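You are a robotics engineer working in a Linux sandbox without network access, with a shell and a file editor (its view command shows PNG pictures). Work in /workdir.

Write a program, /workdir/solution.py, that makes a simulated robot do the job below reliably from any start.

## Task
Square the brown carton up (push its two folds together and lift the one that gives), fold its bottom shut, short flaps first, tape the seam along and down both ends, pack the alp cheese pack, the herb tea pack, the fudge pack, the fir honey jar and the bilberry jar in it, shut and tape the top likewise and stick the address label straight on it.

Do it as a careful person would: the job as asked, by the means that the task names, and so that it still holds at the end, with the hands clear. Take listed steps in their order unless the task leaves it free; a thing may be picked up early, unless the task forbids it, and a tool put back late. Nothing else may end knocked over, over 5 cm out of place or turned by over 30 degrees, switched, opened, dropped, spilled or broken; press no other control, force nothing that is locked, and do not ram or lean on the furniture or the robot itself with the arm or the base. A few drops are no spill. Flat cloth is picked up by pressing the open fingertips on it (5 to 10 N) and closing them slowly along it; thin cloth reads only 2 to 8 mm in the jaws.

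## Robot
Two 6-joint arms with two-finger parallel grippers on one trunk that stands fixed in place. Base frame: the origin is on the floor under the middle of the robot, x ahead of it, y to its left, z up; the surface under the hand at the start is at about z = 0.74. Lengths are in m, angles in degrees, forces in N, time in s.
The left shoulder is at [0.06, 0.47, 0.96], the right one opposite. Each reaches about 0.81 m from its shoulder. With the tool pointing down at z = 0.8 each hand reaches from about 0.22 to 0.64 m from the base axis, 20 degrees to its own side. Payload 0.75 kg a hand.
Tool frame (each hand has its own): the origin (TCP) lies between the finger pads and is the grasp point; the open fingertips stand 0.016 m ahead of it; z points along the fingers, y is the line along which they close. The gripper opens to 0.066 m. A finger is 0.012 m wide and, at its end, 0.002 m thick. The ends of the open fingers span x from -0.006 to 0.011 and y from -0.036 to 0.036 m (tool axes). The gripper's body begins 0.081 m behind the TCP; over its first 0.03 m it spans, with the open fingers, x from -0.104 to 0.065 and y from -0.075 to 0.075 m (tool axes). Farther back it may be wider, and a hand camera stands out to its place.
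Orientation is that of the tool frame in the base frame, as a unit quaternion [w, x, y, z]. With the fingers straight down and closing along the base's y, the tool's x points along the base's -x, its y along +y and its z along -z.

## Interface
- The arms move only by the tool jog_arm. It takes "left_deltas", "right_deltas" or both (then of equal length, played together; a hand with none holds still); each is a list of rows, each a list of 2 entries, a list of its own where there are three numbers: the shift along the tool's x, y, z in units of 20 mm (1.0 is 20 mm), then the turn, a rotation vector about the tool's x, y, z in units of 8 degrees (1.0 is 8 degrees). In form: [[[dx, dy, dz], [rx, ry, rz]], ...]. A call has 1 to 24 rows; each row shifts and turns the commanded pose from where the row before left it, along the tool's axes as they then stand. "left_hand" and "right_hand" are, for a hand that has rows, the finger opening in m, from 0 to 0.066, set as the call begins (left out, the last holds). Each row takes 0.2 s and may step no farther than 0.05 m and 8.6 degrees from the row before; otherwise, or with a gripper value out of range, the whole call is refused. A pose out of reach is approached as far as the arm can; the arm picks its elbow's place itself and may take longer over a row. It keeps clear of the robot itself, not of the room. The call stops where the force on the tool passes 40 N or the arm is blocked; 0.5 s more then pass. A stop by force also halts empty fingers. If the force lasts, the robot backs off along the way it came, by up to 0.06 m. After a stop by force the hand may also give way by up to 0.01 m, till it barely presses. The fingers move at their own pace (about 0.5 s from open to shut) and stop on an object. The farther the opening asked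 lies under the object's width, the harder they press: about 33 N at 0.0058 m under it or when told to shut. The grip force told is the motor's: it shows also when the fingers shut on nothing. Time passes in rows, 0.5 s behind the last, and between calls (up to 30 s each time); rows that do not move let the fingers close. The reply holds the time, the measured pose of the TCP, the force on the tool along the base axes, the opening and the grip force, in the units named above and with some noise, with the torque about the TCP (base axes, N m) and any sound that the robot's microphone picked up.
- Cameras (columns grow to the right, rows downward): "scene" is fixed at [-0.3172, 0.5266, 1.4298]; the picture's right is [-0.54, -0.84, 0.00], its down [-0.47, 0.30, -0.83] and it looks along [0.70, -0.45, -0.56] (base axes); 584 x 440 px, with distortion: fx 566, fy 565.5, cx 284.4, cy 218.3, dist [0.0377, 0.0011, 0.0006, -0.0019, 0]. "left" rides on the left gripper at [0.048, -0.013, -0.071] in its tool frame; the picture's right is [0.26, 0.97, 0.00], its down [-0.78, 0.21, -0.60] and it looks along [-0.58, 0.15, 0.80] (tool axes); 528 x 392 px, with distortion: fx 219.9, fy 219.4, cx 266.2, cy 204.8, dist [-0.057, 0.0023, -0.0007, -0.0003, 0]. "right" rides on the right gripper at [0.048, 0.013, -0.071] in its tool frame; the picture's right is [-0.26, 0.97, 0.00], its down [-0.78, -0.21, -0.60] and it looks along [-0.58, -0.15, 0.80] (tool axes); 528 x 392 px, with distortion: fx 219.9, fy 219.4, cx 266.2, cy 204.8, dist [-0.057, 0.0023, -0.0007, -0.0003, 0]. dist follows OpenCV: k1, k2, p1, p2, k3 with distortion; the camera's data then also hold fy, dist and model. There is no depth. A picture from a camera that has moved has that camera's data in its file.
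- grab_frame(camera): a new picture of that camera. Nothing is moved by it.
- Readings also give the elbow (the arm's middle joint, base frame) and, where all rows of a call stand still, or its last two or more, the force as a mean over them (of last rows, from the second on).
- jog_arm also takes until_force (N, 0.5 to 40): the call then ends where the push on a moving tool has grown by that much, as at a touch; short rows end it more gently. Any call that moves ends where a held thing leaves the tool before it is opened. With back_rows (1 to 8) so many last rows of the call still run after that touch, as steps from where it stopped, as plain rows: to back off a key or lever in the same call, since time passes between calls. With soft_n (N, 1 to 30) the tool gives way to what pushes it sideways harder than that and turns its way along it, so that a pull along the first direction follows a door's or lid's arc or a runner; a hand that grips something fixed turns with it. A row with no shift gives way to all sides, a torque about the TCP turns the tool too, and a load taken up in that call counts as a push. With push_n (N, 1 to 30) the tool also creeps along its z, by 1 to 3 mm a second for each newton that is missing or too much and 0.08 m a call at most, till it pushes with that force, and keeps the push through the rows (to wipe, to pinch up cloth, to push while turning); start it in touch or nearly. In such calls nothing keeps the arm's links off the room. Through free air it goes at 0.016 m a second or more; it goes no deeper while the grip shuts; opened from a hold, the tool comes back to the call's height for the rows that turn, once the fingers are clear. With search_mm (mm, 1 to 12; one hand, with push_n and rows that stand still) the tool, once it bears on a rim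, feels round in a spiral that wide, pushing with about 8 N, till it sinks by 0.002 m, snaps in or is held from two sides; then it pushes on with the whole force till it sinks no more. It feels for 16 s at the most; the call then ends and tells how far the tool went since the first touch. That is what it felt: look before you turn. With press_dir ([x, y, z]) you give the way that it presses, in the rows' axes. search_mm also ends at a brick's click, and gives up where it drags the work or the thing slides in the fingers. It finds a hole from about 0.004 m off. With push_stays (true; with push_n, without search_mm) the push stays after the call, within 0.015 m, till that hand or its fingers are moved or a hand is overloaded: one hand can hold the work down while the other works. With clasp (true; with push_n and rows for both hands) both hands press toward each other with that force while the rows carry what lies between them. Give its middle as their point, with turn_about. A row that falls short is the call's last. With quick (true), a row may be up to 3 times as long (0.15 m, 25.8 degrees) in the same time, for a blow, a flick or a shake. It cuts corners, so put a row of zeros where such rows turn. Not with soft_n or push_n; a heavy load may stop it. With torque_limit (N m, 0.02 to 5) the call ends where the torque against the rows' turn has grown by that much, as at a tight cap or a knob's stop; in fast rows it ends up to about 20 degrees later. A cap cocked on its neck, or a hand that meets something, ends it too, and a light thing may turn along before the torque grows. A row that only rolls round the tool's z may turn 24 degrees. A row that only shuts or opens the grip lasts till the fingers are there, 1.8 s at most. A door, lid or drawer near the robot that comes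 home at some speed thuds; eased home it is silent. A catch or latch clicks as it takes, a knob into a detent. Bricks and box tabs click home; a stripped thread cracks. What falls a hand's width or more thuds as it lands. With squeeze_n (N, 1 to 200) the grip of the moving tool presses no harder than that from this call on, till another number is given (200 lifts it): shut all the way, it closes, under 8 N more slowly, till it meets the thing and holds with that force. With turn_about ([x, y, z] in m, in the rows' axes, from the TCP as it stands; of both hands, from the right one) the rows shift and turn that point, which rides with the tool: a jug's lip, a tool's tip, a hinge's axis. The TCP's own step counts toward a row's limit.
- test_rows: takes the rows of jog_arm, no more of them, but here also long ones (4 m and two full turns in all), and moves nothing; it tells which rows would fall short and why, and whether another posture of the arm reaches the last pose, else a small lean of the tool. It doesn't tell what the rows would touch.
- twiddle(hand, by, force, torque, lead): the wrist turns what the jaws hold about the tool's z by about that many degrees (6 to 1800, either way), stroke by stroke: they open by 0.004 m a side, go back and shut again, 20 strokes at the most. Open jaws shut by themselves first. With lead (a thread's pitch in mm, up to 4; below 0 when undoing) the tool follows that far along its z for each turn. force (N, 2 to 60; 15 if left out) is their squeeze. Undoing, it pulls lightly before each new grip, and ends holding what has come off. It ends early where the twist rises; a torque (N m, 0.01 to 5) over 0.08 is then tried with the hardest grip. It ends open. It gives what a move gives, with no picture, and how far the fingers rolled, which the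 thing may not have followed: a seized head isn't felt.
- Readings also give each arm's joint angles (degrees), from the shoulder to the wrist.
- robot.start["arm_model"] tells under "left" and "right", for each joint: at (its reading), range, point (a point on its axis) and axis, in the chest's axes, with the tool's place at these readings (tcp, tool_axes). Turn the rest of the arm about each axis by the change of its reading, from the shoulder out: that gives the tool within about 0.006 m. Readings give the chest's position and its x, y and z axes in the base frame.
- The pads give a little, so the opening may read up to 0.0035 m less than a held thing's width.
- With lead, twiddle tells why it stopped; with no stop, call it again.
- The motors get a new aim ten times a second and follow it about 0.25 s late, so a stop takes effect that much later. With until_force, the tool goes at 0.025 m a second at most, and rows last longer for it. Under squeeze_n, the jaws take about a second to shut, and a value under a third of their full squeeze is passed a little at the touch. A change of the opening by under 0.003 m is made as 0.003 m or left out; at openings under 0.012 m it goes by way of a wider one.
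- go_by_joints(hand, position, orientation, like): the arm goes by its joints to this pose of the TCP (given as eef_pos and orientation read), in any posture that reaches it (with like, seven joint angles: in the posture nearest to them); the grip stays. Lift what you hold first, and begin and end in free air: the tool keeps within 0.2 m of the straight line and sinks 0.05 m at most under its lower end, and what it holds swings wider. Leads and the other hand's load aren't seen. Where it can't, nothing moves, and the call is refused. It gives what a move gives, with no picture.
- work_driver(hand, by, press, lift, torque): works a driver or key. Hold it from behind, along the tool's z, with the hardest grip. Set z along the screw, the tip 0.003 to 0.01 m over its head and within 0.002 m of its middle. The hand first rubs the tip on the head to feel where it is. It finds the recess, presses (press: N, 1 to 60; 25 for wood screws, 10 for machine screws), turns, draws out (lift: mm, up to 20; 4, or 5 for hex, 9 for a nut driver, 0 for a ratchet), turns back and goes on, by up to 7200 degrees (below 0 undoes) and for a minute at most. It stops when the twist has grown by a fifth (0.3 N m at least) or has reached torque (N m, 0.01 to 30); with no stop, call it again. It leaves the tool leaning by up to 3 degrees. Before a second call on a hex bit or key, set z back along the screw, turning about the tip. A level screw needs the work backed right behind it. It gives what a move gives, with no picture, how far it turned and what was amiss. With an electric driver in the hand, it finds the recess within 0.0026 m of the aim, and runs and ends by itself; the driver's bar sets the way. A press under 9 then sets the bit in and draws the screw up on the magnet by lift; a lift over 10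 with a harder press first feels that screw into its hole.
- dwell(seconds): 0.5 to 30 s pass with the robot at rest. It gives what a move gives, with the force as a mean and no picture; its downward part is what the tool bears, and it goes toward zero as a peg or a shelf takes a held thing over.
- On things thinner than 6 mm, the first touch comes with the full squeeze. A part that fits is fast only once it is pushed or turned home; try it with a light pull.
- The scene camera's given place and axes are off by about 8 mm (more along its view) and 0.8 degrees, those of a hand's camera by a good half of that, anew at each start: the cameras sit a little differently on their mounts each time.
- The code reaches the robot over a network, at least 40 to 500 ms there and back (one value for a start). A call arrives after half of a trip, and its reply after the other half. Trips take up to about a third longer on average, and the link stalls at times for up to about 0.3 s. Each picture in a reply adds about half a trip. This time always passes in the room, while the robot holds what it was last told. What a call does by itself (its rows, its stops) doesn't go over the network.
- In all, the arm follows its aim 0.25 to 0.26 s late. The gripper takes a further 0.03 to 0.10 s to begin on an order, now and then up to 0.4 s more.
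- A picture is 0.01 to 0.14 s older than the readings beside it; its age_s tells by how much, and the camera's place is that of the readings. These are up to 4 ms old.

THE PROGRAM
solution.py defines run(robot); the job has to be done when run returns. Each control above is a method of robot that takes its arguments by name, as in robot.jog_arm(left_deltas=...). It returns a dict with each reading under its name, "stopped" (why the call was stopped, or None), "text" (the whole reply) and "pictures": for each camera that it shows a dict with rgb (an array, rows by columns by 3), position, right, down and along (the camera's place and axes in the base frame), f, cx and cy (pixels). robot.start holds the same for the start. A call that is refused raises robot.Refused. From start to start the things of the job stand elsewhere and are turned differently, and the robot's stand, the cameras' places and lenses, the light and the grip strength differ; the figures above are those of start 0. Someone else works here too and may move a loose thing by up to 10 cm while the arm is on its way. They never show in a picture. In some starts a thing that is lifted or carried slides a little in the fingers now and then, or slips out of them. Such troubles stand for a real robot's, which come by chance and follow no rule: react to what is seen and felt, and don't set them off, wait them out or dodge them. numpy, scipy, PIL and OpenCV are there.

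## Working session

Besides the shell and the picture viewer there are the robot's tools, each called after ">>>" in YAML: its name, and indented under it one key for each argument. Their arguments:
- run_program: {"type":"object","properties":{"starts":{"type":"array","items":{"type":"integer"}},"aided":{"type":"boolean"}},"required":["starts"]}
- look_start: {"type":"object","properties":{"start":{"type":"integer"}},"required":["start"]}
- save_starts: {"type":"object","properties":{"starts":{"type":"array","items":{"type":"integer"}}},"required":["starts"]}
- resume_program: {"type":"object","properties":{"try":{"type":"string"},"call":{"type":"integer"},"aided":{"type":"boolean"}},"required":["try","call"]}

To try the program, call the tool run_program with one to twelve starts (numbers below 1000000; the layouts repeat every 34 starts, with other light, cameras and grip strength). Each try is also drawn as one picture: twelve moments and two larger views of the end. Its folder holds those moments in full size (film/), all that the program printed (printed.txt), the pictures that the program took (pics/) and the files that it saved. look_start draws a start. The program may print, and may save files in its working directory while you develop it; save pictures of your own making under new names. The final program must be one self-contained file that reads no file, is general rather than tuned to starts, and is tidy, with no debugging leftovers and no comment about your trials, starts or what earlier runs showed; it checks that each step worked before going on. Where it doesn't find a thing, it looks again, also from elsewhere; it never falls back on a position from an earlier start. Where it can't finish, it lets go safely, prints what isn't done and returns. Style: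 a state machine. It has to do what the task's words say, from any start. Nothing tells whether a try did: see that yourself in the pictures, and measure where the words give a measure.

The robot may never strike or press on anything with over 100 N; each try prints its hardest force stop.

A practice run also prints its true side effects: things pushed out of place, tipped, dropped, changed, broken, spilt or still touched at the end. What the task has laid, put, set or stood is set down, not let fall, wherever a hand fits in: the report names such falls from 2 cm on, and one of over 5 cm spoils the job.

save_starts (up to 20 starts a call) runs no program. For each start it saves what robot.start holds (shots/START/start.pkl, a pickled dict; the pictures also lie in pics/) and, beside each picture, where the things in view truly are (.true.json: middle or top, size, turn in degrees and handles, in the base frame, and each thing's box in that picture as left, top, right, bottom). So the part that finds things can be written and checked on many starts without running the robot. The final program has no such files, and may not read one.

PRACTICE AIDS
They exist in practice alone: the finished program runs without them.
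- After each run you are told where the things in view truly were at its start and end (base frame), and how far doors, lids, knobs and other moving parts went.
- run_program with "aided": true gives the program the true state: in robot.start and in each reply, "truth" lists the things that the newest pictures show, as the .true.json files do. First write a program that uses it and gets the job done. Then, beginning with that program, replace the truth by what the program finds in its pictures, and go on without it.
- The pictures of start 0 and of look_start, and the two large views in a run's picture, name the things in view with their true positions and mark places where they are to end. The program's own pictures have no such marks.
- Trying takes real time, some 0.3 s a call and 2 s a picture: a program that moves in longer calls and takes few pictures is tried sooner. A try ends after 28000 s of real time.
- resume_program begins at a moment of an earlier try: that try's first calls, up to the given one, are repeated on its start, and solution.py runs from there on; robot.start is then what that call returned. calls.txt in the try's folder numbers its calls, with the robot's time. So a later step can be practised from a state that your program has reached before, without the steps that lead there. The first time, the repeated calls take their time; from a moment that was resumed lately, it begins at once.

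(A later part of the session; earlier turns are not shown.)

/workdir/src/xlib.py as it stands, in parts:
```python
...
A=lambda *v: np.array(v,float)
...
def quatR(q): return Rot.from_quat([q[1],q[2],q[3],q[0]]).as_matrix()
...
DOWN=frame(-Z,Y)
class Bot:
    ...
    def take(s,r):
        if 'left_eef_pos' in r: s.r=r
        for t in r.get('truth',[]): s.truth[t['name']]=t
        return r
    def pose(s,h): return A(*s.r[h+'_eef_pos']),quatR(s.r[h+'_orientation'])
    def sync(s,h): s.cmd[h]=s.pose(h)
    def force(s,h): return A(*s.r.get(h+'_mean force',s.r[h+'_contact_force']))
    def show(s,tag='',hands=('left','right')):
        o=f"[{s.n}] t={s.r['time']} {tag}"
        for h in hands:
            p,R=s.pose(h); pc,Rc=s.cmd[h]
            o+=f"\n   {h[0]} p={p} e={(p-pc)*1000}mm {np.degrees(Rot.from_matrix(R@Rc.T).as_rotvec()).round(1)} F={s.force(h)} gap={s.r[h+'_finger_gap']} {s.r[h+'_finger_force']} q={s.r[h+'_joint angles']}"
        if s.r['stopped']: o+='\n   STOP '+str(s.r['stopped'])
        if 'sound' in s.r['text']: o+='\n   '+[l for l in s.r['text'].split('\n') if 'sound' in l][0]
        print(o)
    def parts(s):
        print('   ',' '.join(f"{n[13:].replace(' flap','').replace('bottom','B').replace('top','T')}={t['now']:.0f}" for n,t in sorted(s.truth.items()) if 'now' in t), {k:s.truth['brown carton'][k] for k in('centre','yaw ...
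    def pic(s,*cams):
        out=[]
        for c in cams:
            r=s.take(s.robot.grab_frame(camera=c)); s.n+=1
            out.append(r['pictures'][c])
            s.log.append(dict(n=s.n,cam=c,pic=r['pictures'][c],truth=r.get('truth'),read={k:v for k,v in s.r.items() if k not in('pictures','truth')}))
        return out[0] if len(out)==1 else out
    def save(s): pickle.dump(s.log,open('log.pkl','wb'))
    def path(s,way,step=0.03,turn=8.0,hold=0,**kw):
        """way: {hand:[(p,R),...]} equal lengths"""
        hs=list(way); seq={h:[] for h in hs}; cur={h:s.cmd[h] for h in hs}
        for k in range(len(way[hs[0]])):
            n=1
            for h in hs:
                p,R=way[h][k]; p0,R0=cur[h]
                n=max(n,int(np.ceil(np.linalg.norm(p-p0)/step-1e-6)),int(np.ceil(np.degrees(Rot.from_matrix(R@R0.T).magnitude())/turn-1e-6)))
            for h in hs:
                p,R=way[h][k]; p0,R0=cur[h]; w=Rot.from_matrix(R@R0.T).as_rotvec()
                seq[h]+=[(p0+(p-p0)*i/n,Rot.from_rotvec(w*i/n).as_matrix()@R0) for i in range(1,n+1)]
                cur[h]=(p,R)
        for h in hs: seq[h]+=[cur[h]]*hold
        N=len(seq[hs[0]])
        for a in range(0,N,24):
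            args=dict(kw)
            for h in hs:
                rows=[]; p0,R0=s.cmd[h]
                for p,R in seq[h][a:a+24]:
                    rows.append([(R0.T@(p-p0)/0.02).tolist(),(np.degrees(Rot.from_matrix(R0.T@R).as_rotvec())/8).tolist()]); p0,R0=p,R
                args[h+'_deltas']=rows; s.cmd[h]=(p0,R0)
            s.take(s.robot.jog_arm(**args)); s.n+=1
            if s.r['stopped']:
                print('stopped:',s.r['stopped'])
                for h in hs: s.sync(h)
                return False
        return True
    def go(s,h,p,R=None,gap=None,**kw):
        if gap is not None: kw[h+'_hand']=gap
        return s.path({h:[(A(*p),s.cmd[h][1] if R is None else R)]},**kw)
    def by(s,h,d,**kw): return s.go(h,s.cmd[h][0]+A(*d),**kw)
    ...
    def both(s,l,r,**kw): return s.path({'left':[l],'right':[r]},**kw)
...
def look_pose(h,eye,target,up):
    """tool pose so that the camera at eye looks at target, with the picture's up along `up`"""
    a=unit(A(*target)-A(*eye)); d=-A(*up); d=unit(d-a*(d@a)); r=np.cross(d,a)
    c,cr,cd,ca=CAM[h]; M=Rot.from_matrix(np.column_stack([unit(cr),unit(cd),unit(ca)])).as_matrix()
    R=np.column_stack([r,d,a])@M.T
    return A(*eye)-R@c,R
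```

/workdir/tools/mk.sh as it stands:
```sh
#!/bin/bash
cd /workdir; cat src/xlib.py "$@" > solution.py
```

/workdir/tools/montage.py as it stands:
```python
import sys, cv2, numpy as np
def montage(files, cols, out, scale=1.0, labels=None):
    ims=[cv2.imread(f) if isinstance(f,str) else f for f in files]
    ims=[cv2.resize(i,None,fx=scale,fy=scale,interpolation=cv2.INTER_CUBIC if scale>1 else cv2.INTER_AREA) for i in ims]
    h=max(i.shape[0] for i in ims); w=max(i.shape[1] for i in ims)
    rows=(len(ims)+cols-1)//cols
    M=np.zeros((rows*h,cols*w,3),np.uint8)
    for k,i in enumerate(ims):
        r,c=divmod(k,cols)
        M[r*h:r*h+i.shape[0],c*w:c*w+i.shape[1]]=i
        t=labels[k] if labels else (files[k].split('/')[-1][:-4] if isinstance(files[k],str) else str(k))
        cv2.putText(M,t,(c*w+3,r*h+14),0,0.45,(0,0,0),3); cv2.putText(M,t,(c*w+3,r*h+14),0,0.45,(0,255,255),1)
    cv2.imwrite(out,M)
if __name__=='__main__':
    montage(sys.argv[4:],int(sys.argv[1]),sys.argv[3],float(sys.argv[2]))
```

View /workdir/tmp/m.png

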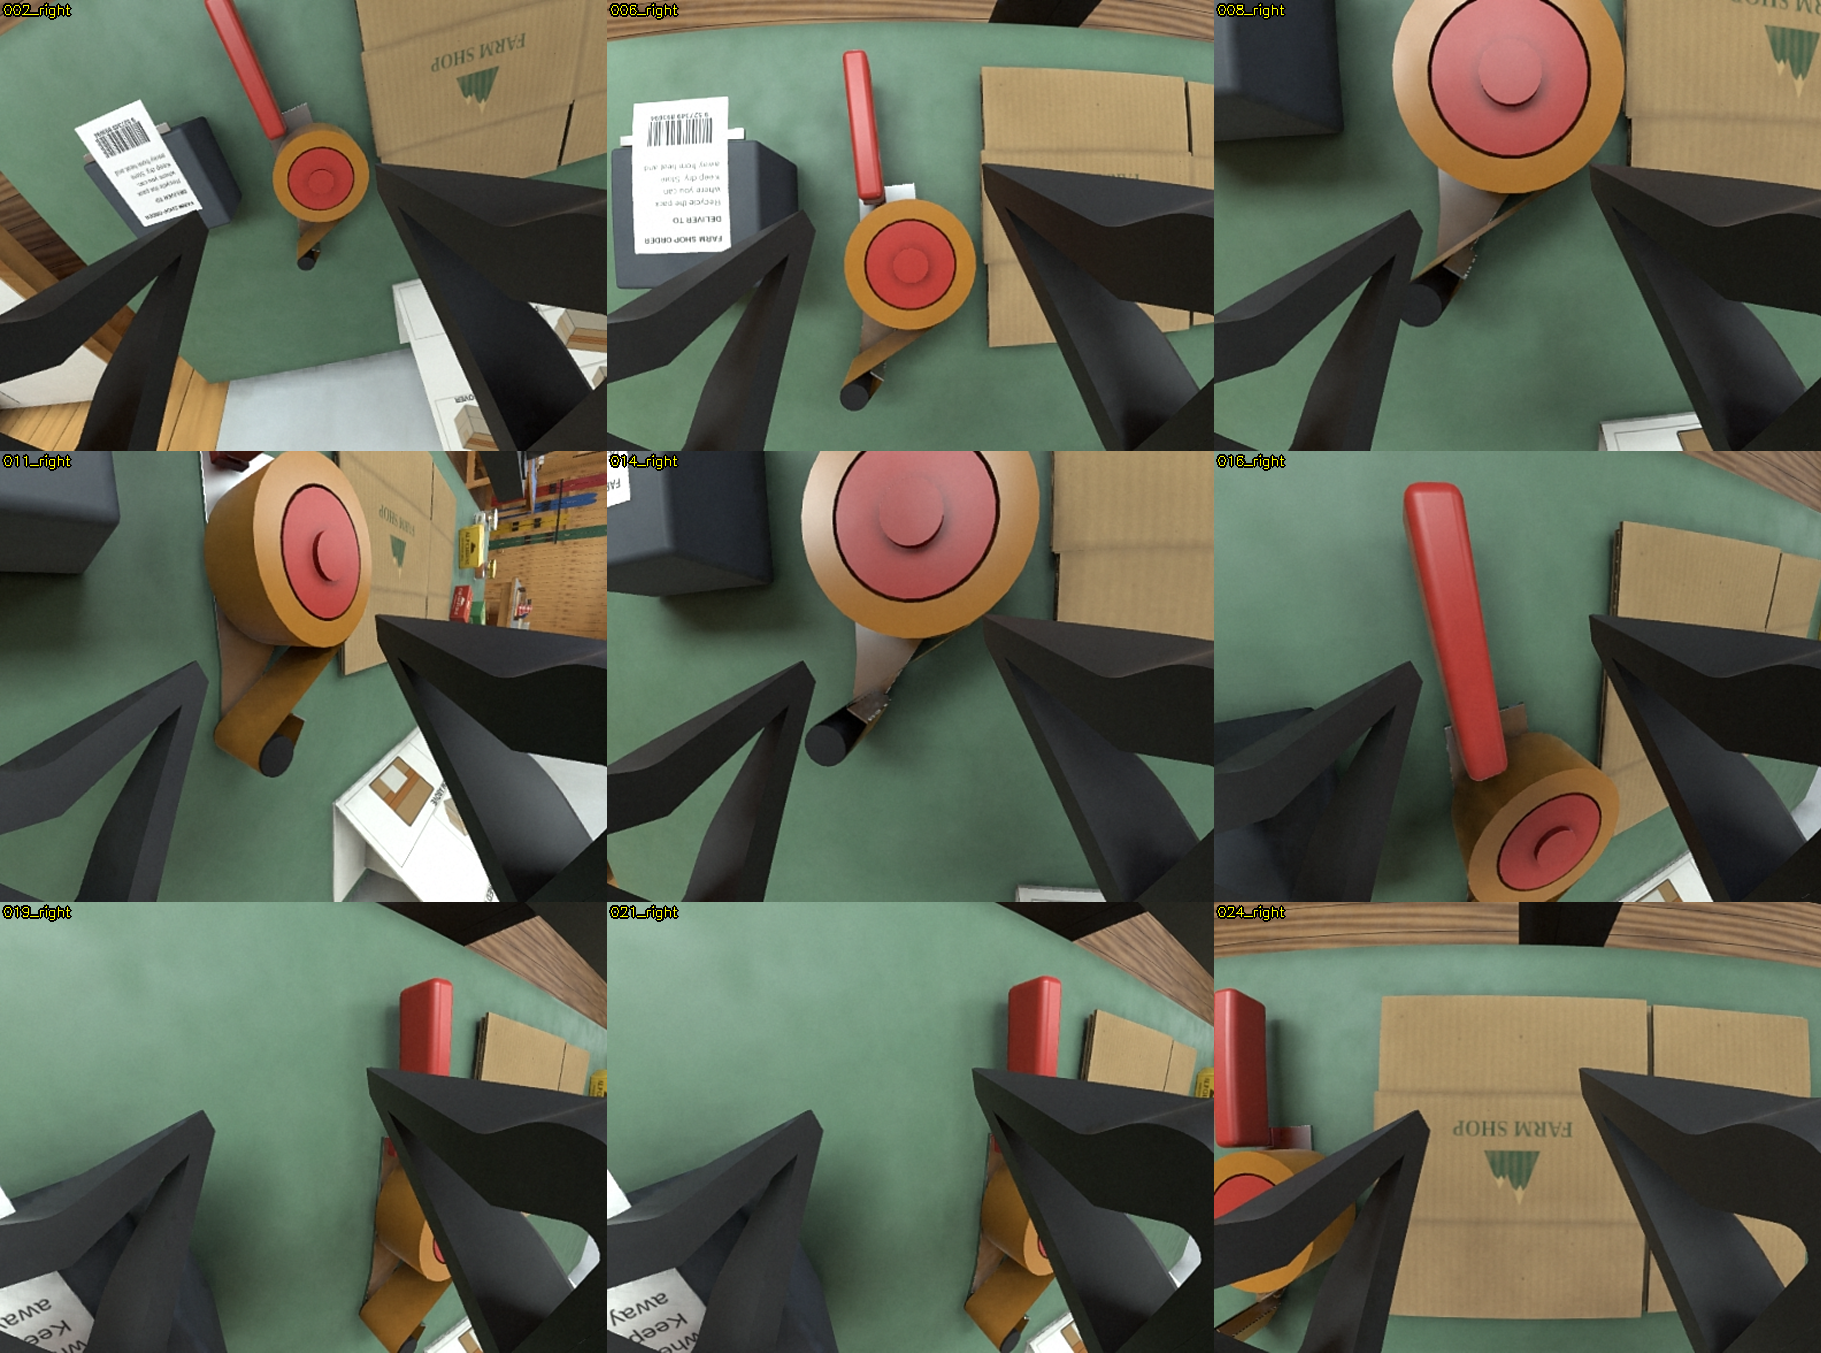

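```bash
cd /workdir; cat > tools/v.py <<'E'
import cv2, json, numpy as np, sys
sys.path.insert(0,'/workdir/tools')
from montage import montage
np.set_printoptions(precision=4, suppress=True, linewidth=200)
def load(f):
    d=json.load(open(f[:-4]+'.json')); d={k:(np.array(v) if isinstance(v,list) else v) for k,v in d.items()}; d['rgb']=cv2.imread(f)[...,::-1].copy(); return d
def K(d): return np.array([[d['f'],0,d['cx']],[0,d['fy'],d['cy']],[0,0,1]])
def Rw(d): return np.column_stack([d['right'],d['down'],d['along']])
def rays(d,px):
    u=cv2.undistortPointsIter(np.array(px,float).reshape(-1,1,2),K(d),d['dist'],None,None,(3,50,1e-9)).reshape(-1,2)
    return np.column_stack([u,np.ones(len(u))])@Rw(d).T
def onz(d,px,z):
    r=rays(d,px); return d['position']+r*((z-d['position'][2])/r[:,2])[:,None]
def proj(d,P):
    c=(np.array(P,float).reshape(-1,3)-d['position'])@Rw(d)
    return cv2.projectPoints(c,np.zeros(3),np.zeros(3),K(d),d['dist'])[0].reshape(-1,2)
def ortho(d,z,x0,x1,y0,y1,res=0.0005,grid=0.02):
    xs=np.arange(x1,x0,-res); ys=np.arange(y1,y0,-res)
    P=np.stack(np.broadcast_arrays(xs[:,None],ys[None,:],z),-1)
    m=proj(d,P).reshape(len(xs),len(ys),2).astype(np.float32)
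    im=cv2.remap(d['rgb'][...,::-1].copy(),m[...,0],m[...,1],cv2.INTER_CUBIC)
    for x in np.arange(np.ceil(x0/grid)*grid,x1,grid):
        r=int(round((x1-x)/res)); im[r:r+1,::4]=255; cv2.putText(im,f'{x:.2f}',(0,r),0,0.4,(0,255,255))
    for y in np.arange(np.ceil(y0/grid)*grid,y1,grid):
        c=int(round((y1-y)/res)); im[::4,c:c+1]=255; cv2.putText(im,f'{y:.2f}',(c,12),0,0.35,(0,255,255))
    return im
def crop(f,x0,y0,x1,y1,s=3,grid=20):
    im=cv2.imread(f) if isinstance(f,str) else f
    im=cv2.resize(im[y0:y1,x0:x1],None,fx=s,fy=s,interpolation=cv2.INTER_CUBIC)
    if grid:
        for x in range(-(-x0//grid)*grid,x1,grid):
            c=int((x-x0+.5)*s); im[::6,c:c+1]=255; cv2.putText(im,str(x),(c,12),0,0.4,(0,255,255))
        for y in range(-(-y0//grid)*grid,y1,grid):
            c=int((y-y0+.5)*s); im[c:c+1,::6]=255; cv2.putText(im,str(y),(0,c),0,0.4,(0,255,255))
    return im
E
python3 - <<'E'
import sys; sys.path.insert(0,'tools')
from v import *
r='runs/004_start1/pics/'
a=ortho(load(r+'006_right.png'),0.796,0.26,0.62,-0.38,-0.19,0.0004)
b=ortho(load(r+'008_right.png'),0.796,0.40,0.62,-0.38,-0.19,0.0004)
c=crop(r+'014_right.png',150,150,300,290,4)
montage([a,b,c],3,'tmp/m.png')
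d=load(r+'024_right.png'); print(d['position'],onz(d,[[147,82],[377,86],[130,359],[372,361]],0.754))
d=load(r+'006_right.png'); print(d['position'],onz(d,[[326,58],[502,67],[331,302]],0.754))
E
```

```text
[ 0.3983 -0.0832  0.9717] [[ 0.2837 -0.2106  0.754 ]
 [ 0.2832  0.0213  0.754 ]
 [ 0.5769 -0.2287  0.754 ]
 [ 0.5674  0.0303  0.754 ]]
[ 0.4378 -0.2906  1.004 ] [[ 0.2807 -0.2181  0.754 ]
 [ 0.2776  0.008   0.754 ]
 [ 0.5648 -0.2104  0.754 ]]
```

View /workdir/tmp/m.png

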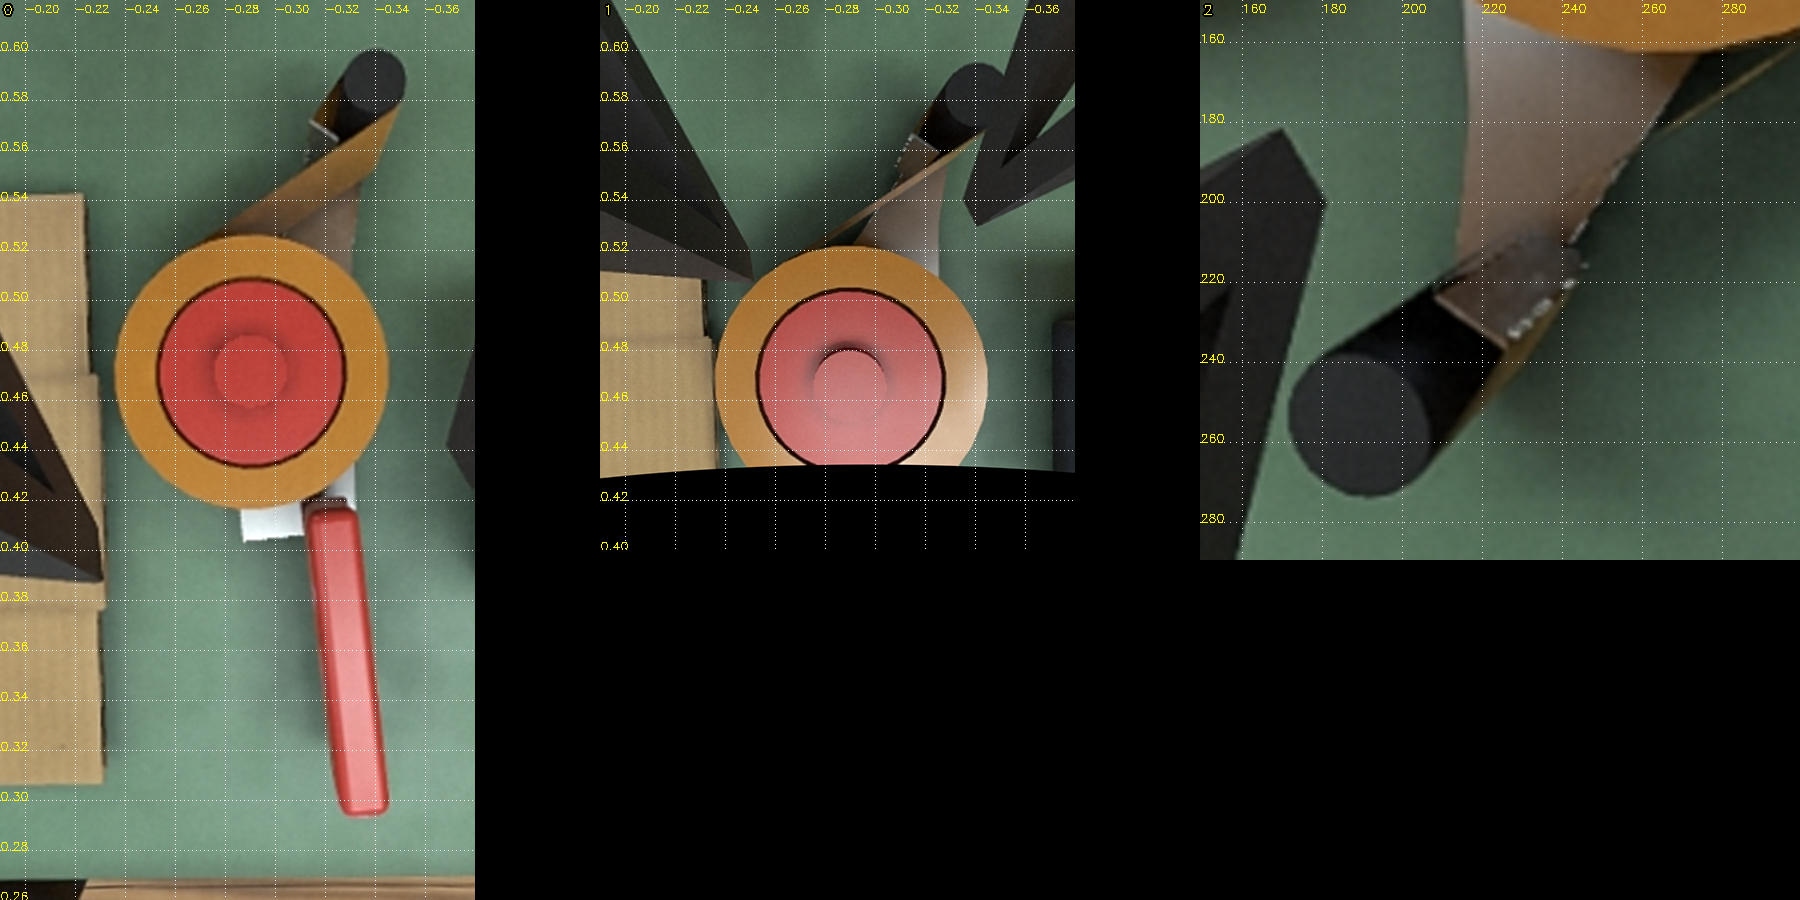

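```bash
cd /workdir; cat >> src/xlib.py <<'E'
SIDE={'left':-1.0,'right':1.0}
L1,L2,L3,BEND=0.30594,0.3,0.2,11.31
LIM=np.array([[-175,175],[-104,70],[2,178],[-175,175],[-105,126],[-175,175]],float)
def shoulder(h): return A(0.06,-0.47*SIDE[h],0.96)
def Rz(d): c,s=np.cos(np.radians(d)),np.sin(np.radians(d)); return np.array([[c,-s,0],[s,c,0],[0,0,1]])
def Ry(d): c,s=np.cos(np.radians(d)),np.sin(np.radians(d)); return np.array([[c,0,s],[0,1,0],[-s,0,c]])
def Rx(d): c,s=np.cos(np.radians(d)),np.sin(np.radians(d)); return np.array([[1,0,0],[0,c,-s],[0,s,c]])
def fk(h,q,full=False):
    s=SIDE[h]; R1=Rz(s*q[0]); e=shoulder(h)+R1@Ry(q[1]+BEND)[:,2]*L1; R3=R1@Ry(q[1]+q[2]); w=e+R3[:,2]*L2
    R=R3@Rz(s*q[3])@Ry(q[4])@Rz(s*q[5])
    return (w+R[:,2]*L3,R,e,w) if full else (w+R[:,2]*L3,R)
def wrap(a): return (a+180)%360-180
def ik(h,p,R,near=None,flip=None):
    s=SIDE[h]; d=p-L3*R[:,2]-shoulder(h); D=np.linalg.norm(d)
    c=np.clip((D*D-L1*L1-L2*L2)/(2*L1*L2),-1,1); el=np.degrees(np.arccos(c))
    az=np.degrees(np.arctan2(d[1],d[0])); lean=np.degrees(np.arctan2(np.hypot(d[0],d[1]),d[2]))
    a=np.degrees(np.arctan2(L2*np.sin(np.radians(el)),L1+L2*c))
    q2=lean-a-BEND; q3=el+BEND
    M=(Rz(az)@Ry(q2+q3)).T@R
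    b=np.degrees(np.arccos(np.clip(M[2,2],-1,1))); a4=np.degrees(np.arctan2(M[1,2],M[0,2])); a6=np.degrees(np.arctan2(M[2,1],-M[2,0]))
    S=[A(s*az,q2,q3,s*a4,b,s*a6),A(s*az,q2,q3,s*wrap(a4+180),-b,s*wrap(a6+180))]
    if near is not None:
        S=[near+wrap(q-near) for q in S]; q=min(S,key=lambda q:np.abs(q-near).sum())
    else: q=S[flip or 0]
    m=min((q-LIM[:,0]).min(),(LIM[:,1]-q).min(),(0.603-D)*1000)
    return q,m
def q6(r,h): q=r[h+'_joint angles']; return A(q[0],q[1],*q[3:])
def q7(q): return [float(v) for v in (q[0],q[1],0,*q[2:])]
E
python3 - <<'E'
import re
s=open('src/xlib.py').read()
s=s.replace("        N=len(seq[hs[0]])\n","""        N=len(seq[hs[0]])
        for h in hs:
            q=q6(s.r,h)
            for i,(p,R) in enumerate(seq[h]):
                q,m=ik(h,p,R,q)
                if m<0: s.save(); raise RuntimeError(f'unreachable {h} row {i}/{N} {p} q={q} m={m}')
""")
open('src/xlib.py','w').write(s)
exec(s)
for i in range(0,34,5):
    d=pickle.load(open(f'shots/{i}/start.pkl','rb'))
    for h in('left','right'):
        p,R=fk(h,q6(d,h)); print(i,h,(p-d[h+'_eef_pos'])*1000,np.degrees(Rot.from_matrix(R.T@quatR(d[h+'_orientation'])).magnitude()).round(2), ik(h,A(*d[h+'_eef_pos']),quatR(d[h+'_orientation']))[0]-q6(d,h), d[h+'_eef_pos'],d['chest position'])
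E
```

```text
0 left [ 0.3923 -0.4141  0.2569] 0.06 [ 0.0135 -0.0783  0.1567 -0.0428 -0.0315  0.0148] [0.3669, 0.2014, 1.0345] [0.0, -0.0001, 0.9602]
0 right [-0.3451  0.3484 -0.5089] 0.17 [-0.0373 -0.1457  0.1512 -0.0428 -0.1387  0.0611] [0.3506, -0.0496, 0.9885] [0.0, -0.0001, 0.9602]
5 left [ 0.3887 -0.1121 -0.0674] 0.11 [-0.0403 -0.1259  0.0957  0.0404 -0.0442  0.0296] [0.3139, 0.4239, 1.056] [-0.0, -0.0, 0.96]
5 right [-0.1311  0.1398 -0.9401] 0.18 [ 0.0032 -0.254   0.3086 -0.0637 -0.1884  0.0892] [0.3537, 0.0146, 0.9556] [-0.0, -0.0, 0.96]
10 left [-0.0249 -0.2394 -0.5204] 0.06 [-0.0256 -0.0777  0.009  -0.0065  0.0082 -0.026 ] [0.3994, 0.2268, 0.9989] [0.0, -0.0, 0.9599]
10 right [ 0.2759  0.5627 -0.1492] 0.04 [ 0.0086 -0.1562  0.1946 -0.0304 -0.0696  0.0022] [0.2712, -0.1021, 1.0716] [0.0, -0.0, 0.9599]
15 left [ 0.1003 -0.2532 -0.626 ] 0.14 [ 0.0069 -0.0961 -0.0063 -0.0774  0.0231  0.1024] [0.4049, 0.3944, 1.0191] [-0.0, 0.0001, 0.96]
15 right [ 0.0658  0.2285 -0.727 ] 0.03 [-0.0154 -0.0853  0.0206  0.0249  0.0511 -0.0126] [0.3535, 0.0039, 0.9556] [-0.0, 0.0001, 0.96]
20 left [0.3971 0.0296 0.145 ] 0.05 [ 0.0461 -0.0783  0.1161 -0.0506 -0.048   0.0368] [0.392, 0.4147, 1.0518] [0.0, -0.0, 0.9599]
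20 right [ 0.3074  0.088  -0.5804] 0.17 [ 0.0706 -0.1285  0.1277 -0.1349 -0.037   0.1555] [0.3537, -0.0014, 0.9563] [0.0, -0.0, 0.9599]
25 left [ 0.6184 -0.1262 -0.1371] 0.07 [ 0.0189 -0.1515  0.1184 -0.0394 -0.0126 -0.0022] [0.341, 0.4322, 1.0324] [-0.0, 0.0001, 0.96]
25 right [ 0.1914 -0.133  -0.3396] 0.06 [ 0.0135 -0.0984  0.0585 -0.0025 -0.0196  0.0143] [0.4077, -0.567, 0.9452] [-0.0, 0.0001, 0.96]
30 left [ 0.2026 -0.0349 -0.1228] 0.04 [ 0.0292 -0.054   0.0307 -0.0231 -0.0063  0.0063] [0.3186, 0.3186, 1.0849] [-0.0002, 0.0001, 0.9599]
30 right [ 0.2542  0.5425 -0.6818] 0.15 [ 0.0205 -0.3146  0.4529 -0.0781 -0.2122  0.1226] [0.3537, -0.0031, 0.955] [-0.0002, 0.0001, 0.9599]
```

```bash
cd /workdir; cat > exp/e2.py <<'E'
def tipgo(b,h,tip,R,**kw): return b.go(h,A(*tip)-0.016*R[:,2],R,**kw)
def run(robot):
    b=Bot(robot)
    RL=Rx(-12)@DOWN; RR=Rx(20)@DOWN
    b.both((A(0.418,0.225,0.86),RL),(A(0.40,-0.225,0.86),RR),left_hand=0.0,right_hand=0.0,hold=1); b.show(); b.pic('right','left')
    b.go('left',(0.418,0.228,0.77)); b.by('left',(0,0,-0.03),until_force=5); b.show('ltouch',['left'])
    b.go('right',(0.40,-0.228,0.77)); b.by('right',(0,0,-0.03),until_force=5); b.show('rtouch',['right'])
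    b.pic('right','left','scene')
    b.both((b.cmd['left'][0]+A(0,-0.015,0.002),RL),(b.cmd['right'][0]+A(0,0.015,0.003),RR),step=0.005,hold=2); b.show('in'); b.parts()
    for i in range(3):
        b.by('right',(0,0.006,0),hold=2); b.show('in'); b.parts()
    b.pic('right','left','scene')
    p0=b.cmd['right'][0]
    for a in (10,20,30,45,60,75,90):
        b.go('right',p0+0.165*A(0,1-np.cos(np.radians(a)),np.sin(np.radians(a))-0.03),step=0.01,hold=2); b.show(a); b.parts()
        if a in(20,60,90): b.pic('right','scene')
    b.save()
E
tools/mk.sh exp/e2.py
```

```text
(no output)
```

>>> run_program:
  starts: [1]
  aided: true

```text
start 1: the program ran to its end; ended at 37 s after 30 calls; force stops 0; side effects: none; picture: runs/005_start1/film.png
truly, at the start (base frame, m): brown carton middle [0.418, 0.085, 0.742], turned -90.0 degrees; alp cheese pack middle [0.353, 0.302, 0.761], turned 19.0 degrees; brown carton inside top [0.368, 0.085, 0.828], turned -90.0 degrees; herb tea pack middle [0.52, 0.42, 0.762], turned -135.0 degrees; fudge pack middle [0.486, 0.273, 0.756], turned 155.0 degrees; fir honey jar middle [0.382, 0.494, 0.764], turned -117.0 degrees; bilberry jar middle [0.268, 0.436, 0.764], turned 41.0 degrees; address label middle [0.393, -0.45, 0.815], turned -90.0 degrees; brown carton back bottom flap middle [0.319, -0.085, 0.752], turned to 0.0 degrees (shut 90.0, open 0.0); brown carton back wall middle [0.418, -0.085, 0.752], turned to 178.0 degrees (shut 90.0, open 0.0); brown carton front bottom flap middle [0.319, 0.085, 0.742], turned to 0.0 degrees (shut 90.0, open 0.0); brown carton left bottom flap middle [0.323, 0.12, 0.749], turned to 0.0 degrees (shut 90.0, open 0.0); brown carton left wall middle [0.418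, 0.12, 0.749], turned to 2.0 degrees (shut 90.0, open 0.0); brown carton back top flap middle [0.517, -0.085, 0.752], turned to 0.0 degrees (shut 90.0, open 0.0); brown carton front top flap middle [0.517, 0.085, 0.742], turned to 0.0 degrees (shut 90.0, open 0.0); brown carton left top flap middle [0.513, 0.12, 0.749], turned to 0.0 degrees (shut 90.0, open 0.0)
truly, at the end (base frame, m): brown carton middle [0.418, 0.085, 0.742], turned -90.0 degrees; alp cheese pack middle [0.353, 0.302, 0.761], turned 19.0 degrees; brown carton inside top [0.368, 0.085, 0.828], turned -90.0 degrees; herb tea pack middle [0.52, 0.42, 0.762], turned -135.0 degrees; fudge pack middle [0.486, 0.273, 0.756], turned 155.0 degrees; fir honey jar middle [0.382, 0.494, 0.764], turned -117.0 degrees; bilberry jar middle [0.268, 0.436, 0.764], turned 41.0 degrees; address label middle [0.393, -0.45, 0.815], turned -90.0 degrees; brown carton left wall middle [0.418, 0.12, 0.749], turned to 2.0 degrees (shut 90.0, open 0.0); brown carton left top flap middle [0.513, 0.12, 0.749], turned to 0.0 degrees (shut 90.0, open 0.0); brown carton left bottom flap middle [0.323, 0.12, 0.749], turned to 0.0 degrees (shut 90.0, open 0.0); brown carton front top flap middle [0.517, 0.085, 0.742], turned to 0.0 degrees (shut 90.0, open 0.0); brown carton front bottom flap middle [0.319, 0.085, 0.742], turned to 0.0 degrees (shut 90.0, open 0.0); brown carton back wall middle [0.418, -0.085, 0.752], turned to 178.0 degrees (shut 90.0, open 0.0); brown carton back bottom flap middle [0.319, -0.085, 0.752], turned to 0.0 degrees (shut 90.0, open 0.0); brown carton back top flap middle [0.517, -0.085, 0.752], turned to 0.0 degrees (shut 90.0, open 0.0)
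truly, parts that move: brown carton back bottom flap turns from 90 (shut) to 0 (open) degrees: 0 at the start, 0 to 0 on the way, 0 at the end; brown carton back wall turns from 90 (shut) to 0 (open) degrees: 178 at the start, 178 to 178 on the way, 178 at the end; brown carton front bottom flap turns from 90 (shut) to 0 (open) degrees: 0 at the start, 0 to 0 on the way, 0 at the end; brown carton left bottom flap turns from 90 (shut) to 0 (open) degrees: 0 at the start, 0 to 0 on the way, 0 at the end; brown carton left wall turns from 90 (shut) to 0 (open) degrees: 2 at the start, 2 to 2 on the way, 2 at the end; brown carton back top flap turns from 90 (shut) to 0 (open) degrees: 0 at the start, 0 to 0 on the way, 0 at the end; brown carton front top flap turns from 90 (shut) to 0 (open) degrees: 0 at the start, 0 to 0 on the way, 0 at the end; brown carton left top flap turns from 90 (shut) to 0 (open) degrees: 0 at the start, 0 to 0 on the way, 0 at the end
18, 0.085, 0.742], 'yaw': -90.0, 'tilt': 0}
[22] t=25.8 30
   l p=[0.4226 0.2111 0.7599] e=[ 2.  -0.6  4.5]mm [-0.2 -0.5 -0.1] F=[-1.46  0.93  1.  ] gap=0.0 23.3 q=[31.0, 34.0, 0.0, 103.2, 17.0, 37.3, 17.8]
   r p=[ 0.3967 -0.1733  0.8388] e=[ -2.8     -4.9058 -13.25  ]mm [-1.1  1.3 -0.3] F=[-0.64 -0.76 -2.61] gap=0.0 23.2 q=[34.2, 23.6, 0.0, 104.1, 23.3, 44.8, 19.2]
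    back B=0 back T=0 back wall=178 front B=0 front T=0 left B=0 left T=0 left wall=2 right B=-0 right wall=2 {'centre': [0.418, 0.085, 0.742], 'yaw': -90.0, 'tilt': 0}
[23] t=28.0 45
   l p=[0.4225 0.2111 0.7598] e=[ 1.9 -0.6  4.4]mm [-0.2 -0.5 -0.1] F=[-0.91  0.54  0.87] gap=0.0 23.2 q=[31.0, 34.0, 0.0, 103.2, 17.0, 37.3, 17.8]
   r p=[ 0.3969 -0.1465  0.8728] e=[ -2.6     -4.3274 -13.4226]mm [-1.4  1.3 -0.3] F=[-0.7  -0.86 -2.83] gap=0.0 23.0 q=[37.3, 22.5, 0.0, 98.0, 20.3, 50.6, 26.1]
    back B=0 back T=0 back wall=178 front B=0 front T=0 left B=0 left T=0 left wall=2 right B=-0 right wall=2 {'centre': [0.418, 0.085, 0.742], 'yaw': -90.0, 'tilt': 0}
[24] t=30.2 60
   l p=[0.4224 0.2111 0.7596] e=[ 1.8 -0.6  4.2]mm [-0.2 -0.5 -0.1] F=[-0.81  0.86  0.89] gap=0.0 22.9 q=[31.0, 34.1, 0.0, 103.2, 17.0, 37.3, 17.8]
   r p=[ 0.3988 -0.1112  0.9111] e=[-0.7    -3.2    -1.3442]mm [-0.4 -0.1 -0.4] F=[-3.11 -3.14 -1.08] gap=0.0 22.7 q=[40.8, 22.5, 0.0, 90.0, 17.9, 55.7, 32.5]
    back B=0 back T=0 back wall=178 front B=0 front T=0 left B=0 left T=0 left wall=2 right B=-0 right wall=2 {'centre': [0.418, 0.085, 0.742], 'yaw': -90.0, 'tilt': 0}
[27] t=33.3 75
   l p=[0.4222 0.2109 0.7594] e=[ 1.6 -0.8  4. ]mm [-0.1 -0.5 -0.1] F=[-0.78  0.6   1.23] gap=0.0 23.2 q=[31.0, 34.1, 0.0, 103.2, 17.0, 37.3, 17.8]
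   r p=[ 0.3994 -0.0716  0.9312] e=[-0.1    -3.3949  2.2722]mm [-0.2 -0.3 -0.4] F=[-4.19 -4.56 -0.79] gap=0.0 23.0 q=[44.4, 26.0, 0.0, 80.4, 15.9, 60.2, 38.3]
    back B=0 back T=0 back wall=178 front B=0 front T=0 left B=0 left T=0 left wall=2 right B=-0 right wall=2 {'centre': [0.418, 0.085, 0.742], 'yaw': -90.0, 'tilt': 0}
[28] t=35.5 90
   l p=[0.4221 0.2109 0.7592] e=[ 1.5 -0.8  3.8]mm [-0.1 -0.4 -0.1] F=[-0.48  0.58  0.72] gap=0.0 22.8 q=[31.0, 34.1, 0.0, 103.1, 17.0, 37.3, 17.8]
   r p=[ 0.4013 -0.0288  0.9359] e=[ 1.8  -3.3   1.35]mm [-0.2 -0.3 -0.4] F=[-4.6  -5.1  -1.13] gap=0.0 23.4 q=[47.7, 32.3, 0.0, 68.8, 14.3, 64.5, 43.4]
    back B=0 back T=0 back wall=178 front B=0 front T=0 left B=0 left T=0 left wall=2 right B=-0 right wall=2 {'centre': [0.418, 0.085, 0.742], 'yaw': -90.0, 'tilt': 0}
```

```bash
cd /workdir; head -42 runs/005_start1/printed.txt | cut -c1-130|grep -v 'back B'; python3 tools/montage.py 3 1.0 tmp/m.png $(ls runs/005_start1/pics/*.png | sed -n '6,11p')
```

```text
[1] t=2.8 
   l p=[0.4168 0.2285 0.8622] e=[-1.2  3.5  2.2]mm [0.3 0.  0.3] F=[-2.8  1.9  0.4] gap=0.0 23.1 q=[29.5, 19.9, 0.0, 103.2, 13.0, 
   r p=[ 0.398  -0.2241  0.8559] e=[-2.   0.9 -4.1]mm [ 0.3  1.1 -0. ] F=[ 4.8  2.6 -1.6] gap=0.0 23.1 q=[27.3, 17.7, 0.0, 110.2, 
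stopped: stopped in row 1 (left hand): the force on the tool changed by as much as was asked; the commanded pose now lies on the r
[5] t=7.5 ltouch
   l p=[0.4206 0.2267 0.7534] e=[0. 0. 0.]mm [0. 0. 0.] F=[-0.8  0.4  4.2] gap=0.0 23.0 q=[29.2, 33.8, 0.0, 105.6, 18.2, 35.7, 14.
   STOP stopped in row 1 (left hand): the force on the tool changed by as much as was asked; the commanded pose now lies on the ro
stopped: stopped in row 1 (right hand): the force on the tool changed by as much as was asked; the commanded pose now lies on the 
[7] t=10.4 rtouch
   r p=[ 0.3995 -0.2235  0.7715] e=[0. 0. 0.]mm [0. 0. 0.] F=[-1.5  1.  -0.4] gap=0.0 23.2 q=[27.3, 29.0, 0.0, 112.6, 34.4, 34.0, 
   STOP stopped in row 1 (right hand): the force on the tool changed by as much as was asked; the commanded pose now lies on the r
[11] t=13.7 in
   l p=[0.4224 0.2121 0.761 ] e=[1.8 0.4 5.6]mm [-0.2 -0.5  0. ] F=[-3.56  2.5   1.51] gap=0.0 22.7 q=[30.9, 33.8, 0.0, 103.4, 17.
   r p=[ 0.3986 -0.2108  0.7752] e=[-0.9 -2.3  0.7]mm [-0.2  0.2 -0.2] F=[-2.53 -1.62  0.32] gap=0.0 22.6 q=[29.5, 29.0, 0.0, 111.
[12] t=15.2 in
   l p=[0.4224 0.2117 0.761 ] e=[1.8 0.  5.6]mm [-0.2 -0.5  0. ] F=[-2.31  1.82  1.47] gap=0.0 23.3 q=[30.9, 33.8, 0.0, 103.3, 17.
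   r p=[ 0.3977 -0.2053  0.7764] e=[-1.8 -2.8  1.9]mm [-0.1  0.2 -0.3] F=[-2.93 -2.05  0.4 ] gap=0.0 22.6 q=[30.2, 29.0, 0.0, 110.
[13] t=16.6 in
   l p=[0.4225 0.2115 0.7609] e=[ 1.9 -0.2  5.5]mm [-0.2 -0.5  0. ] F=[-1.73  1.51  1.51] gap=0.0 23.4 q=[30.9, 33.9, 0.0, 103.3, 
   r p=[ 0.3991 -0.1981  0.7777] e=[-0.4 -1.6  3.2]mm [ 0.  -0.1 -0.4] F=[-3.46 -2.54  1.94] gap=0.0 23.2 q=[31.0, 29.3, 0.0, 109.
[14] t=18.2 in
   l p=[0.4226 0.2114 0.7608] e=[ 2.  -0.3  5.4]mm [-0.2 -0.5  0. ] F=[-1.53  1.    1.37] gap=0.0 23.2 q=[31.0, 33.9, 0.0, 103.3, 
   r p=[ 0.3992 -0.1919  0.778 ] e=[-0.3 -1.4  3.5]mm [ 0.1 -0.2 -0.3] F=[-3.4  -2.79  1.43] gap=0.0 23.1 q=[31.8, 29.7, 0.0, 109.
[18] t=21.4 10
   l p=[0.4225 0.2112 0.7605] e=[ 1.9 -0.5  5.1]mm [-0.2 -0.5 -0.1] F=[-1.33  1.03  1.16] gap=0.0 22.4 q=[31.0, 33.9, 0.0, 103.2, 
   r p=[ 0.3965 -0.1927  0.7861] e=[ -3.      -4.7067 -12.1019]mm [-1.   1.3 -0.3] F=[-0.96 -1.02 -2.56] gap=0.0 23.1 q=[31.9, 28.
[19] t=23.1 20
   l p=[0.4225 0.2111 0.7604] e=[ 1.9 -0.6  5. ]mm [-0.2 -0.5 -0.1] F=[-1.54  0.74  1.3 ] gap=0.0 23.0 q=[31.0, 34.0, 0.0, 103.2, 
   r p=[ 0.3958 -0.1858  0.8129] e=[ -3.7     -5.2507 -13.0833]mm [-1.   1.2 -0.5] F=[-0.63 -0.64 -2.98] gap=0.0 23.2 q=[32.8, 25.
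[22] t=25.8 30
   l p=[0.4226 0.2111 0.7599] e=[ 2.  -0.6  4.5]mm [-0.2 -0.5 -0.1] F=[-1.46  0.93  1.  ] gap=0.0 23.3 q=[31.0, 34.0, 0.0, 103.2, 
   r p=[ 0.3967 -0.1733  0.8388] e=[ -2.8     -4.9058 -13.25  ]mm [-1.1  1.3 -0.3] F=[-0.64 -0.76 -2.61] gap=0.0 23.2 q=[34.2, 23.
[23] t=28.0 45
   l p=[0.4225 0.2111 0.7598] e=[ 1.9 -0.6  4.4]mm [-0.2 -0.5 -0.1] F=[-0.91  0.54  0.87] gap=0.0 23.2 q=[31.0, 34.0, 0.0, 103.2, 
   r p=[ 0.3969 -0.1465  0.8728] e=[ -2.6     -4.3274 -13.4226]mm [-1.4  1.3 -0.3] F=[-0.7  -0.86 -2.83] gap=0.0 23.0 q=[37.3, 22.
```

View /workdir/tmp/m.png

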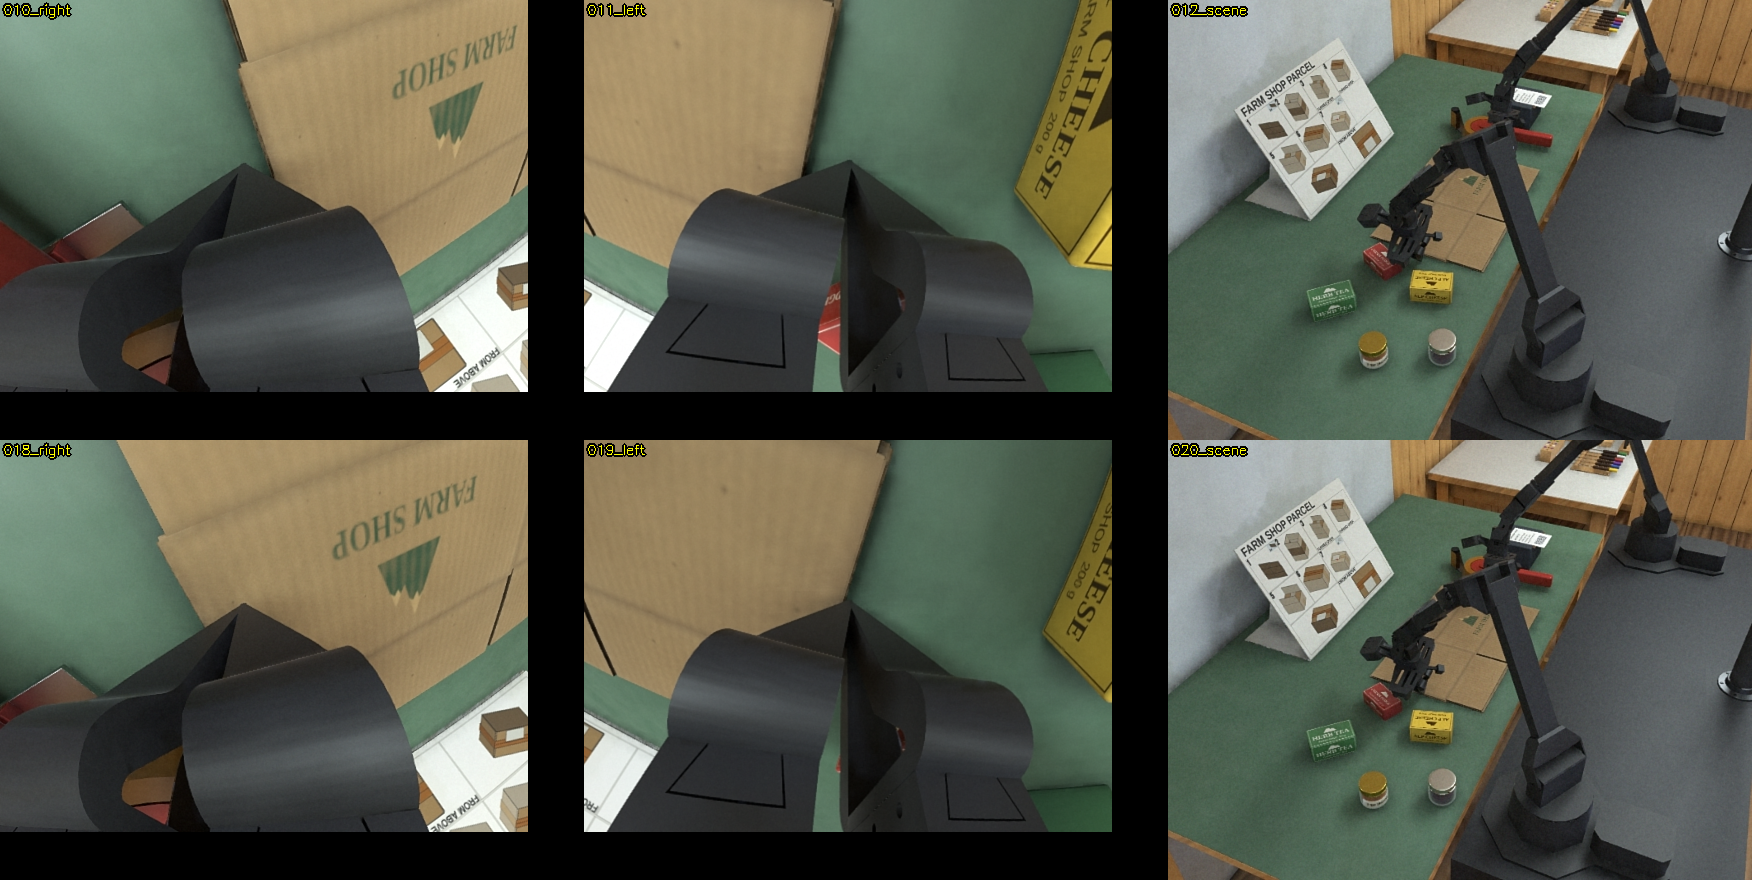

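```bash
cd /workdir; grep -m1 stopped runs/005_start1/printed.txt; python3 - <<'E'
s=open('src/xlib.py').read()
s=s.replace("            s.take(s.robot.jog_arm(**args)); s.n+=1\n","            s.take(s.robot.jog_arm(**args)); s.n+=1\n            s.log.append(dict(n=s.n,cmd=dict(s.cmd),read={k:v for k,v in s.r.items() if k not in('pictures','truth')}))\n")
s=s.replace("print('stopped:',s.r['stopped'])","print('stopped:',s.r['stopped'][:90])").replace("o+='\\n   STOP '+str(s.r['stopped'])","o+=' STOP'")
s=s.replace("e={(p-pc)*1000}mm","e={((p-pc)*1000).round(1)}").replace(" F={s.force(h)}"," F={s.force(h).round(1)}").replace(""" q={s.r[h+'_joint angles']}\"""",'"')
open('src/xlib.py','w').write(s)
E
cat > exp/e3.py <<'E'
def run(robot):
    b=Bot(robot); rng=np.random.default_rng(1)
    c=b.truth['brown carton']; C=A(*c['centre'])+Rz(c['yaw'])@A(0.085,0,0)
    park={'left':(A(0.3,0.47,1.05),DOWN),'right':(A(0.3,-0.47,1.05),DOWN)}
    b.both(park['left'],park['right'])
    for h in('left','right'):
        s=SIDE[h]; k=0
        while k<22:
            eye=C+A(rng.uniform(-0.22,0.15),-s*rng.uniform(0.0,0.35),rng.uniform(0.2,0.42))
            up=Rz(rng.uniform(-100,100)+s*45)@A(-1,0,0)
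            p,R=look_pose(h,eye,C+A(*rng.uniform(-0.04,0.04,2),0),up)
            q,m=ik(h,p,R)
            if m<8 or p[2]<0.89 or q[4]<20 or (p-0.2*R[:,2])[2]<0.98 or p[0]>0.55: continue
            try: b.go(h,p,R,hold=2)
            except RuntimeError as e: continue
            b.pic(h); k+=1
        b.go(h,*park[h])
    b.pic('scene')
    b.save(); print('done')
E
tools/mk.sh exp/e3.py
```

```text
stopped: stopped in row 1 (left hand): the force on the tool changed by as much as was asked; the commanded pose now lies on the row's line, as far along as the tool got
```

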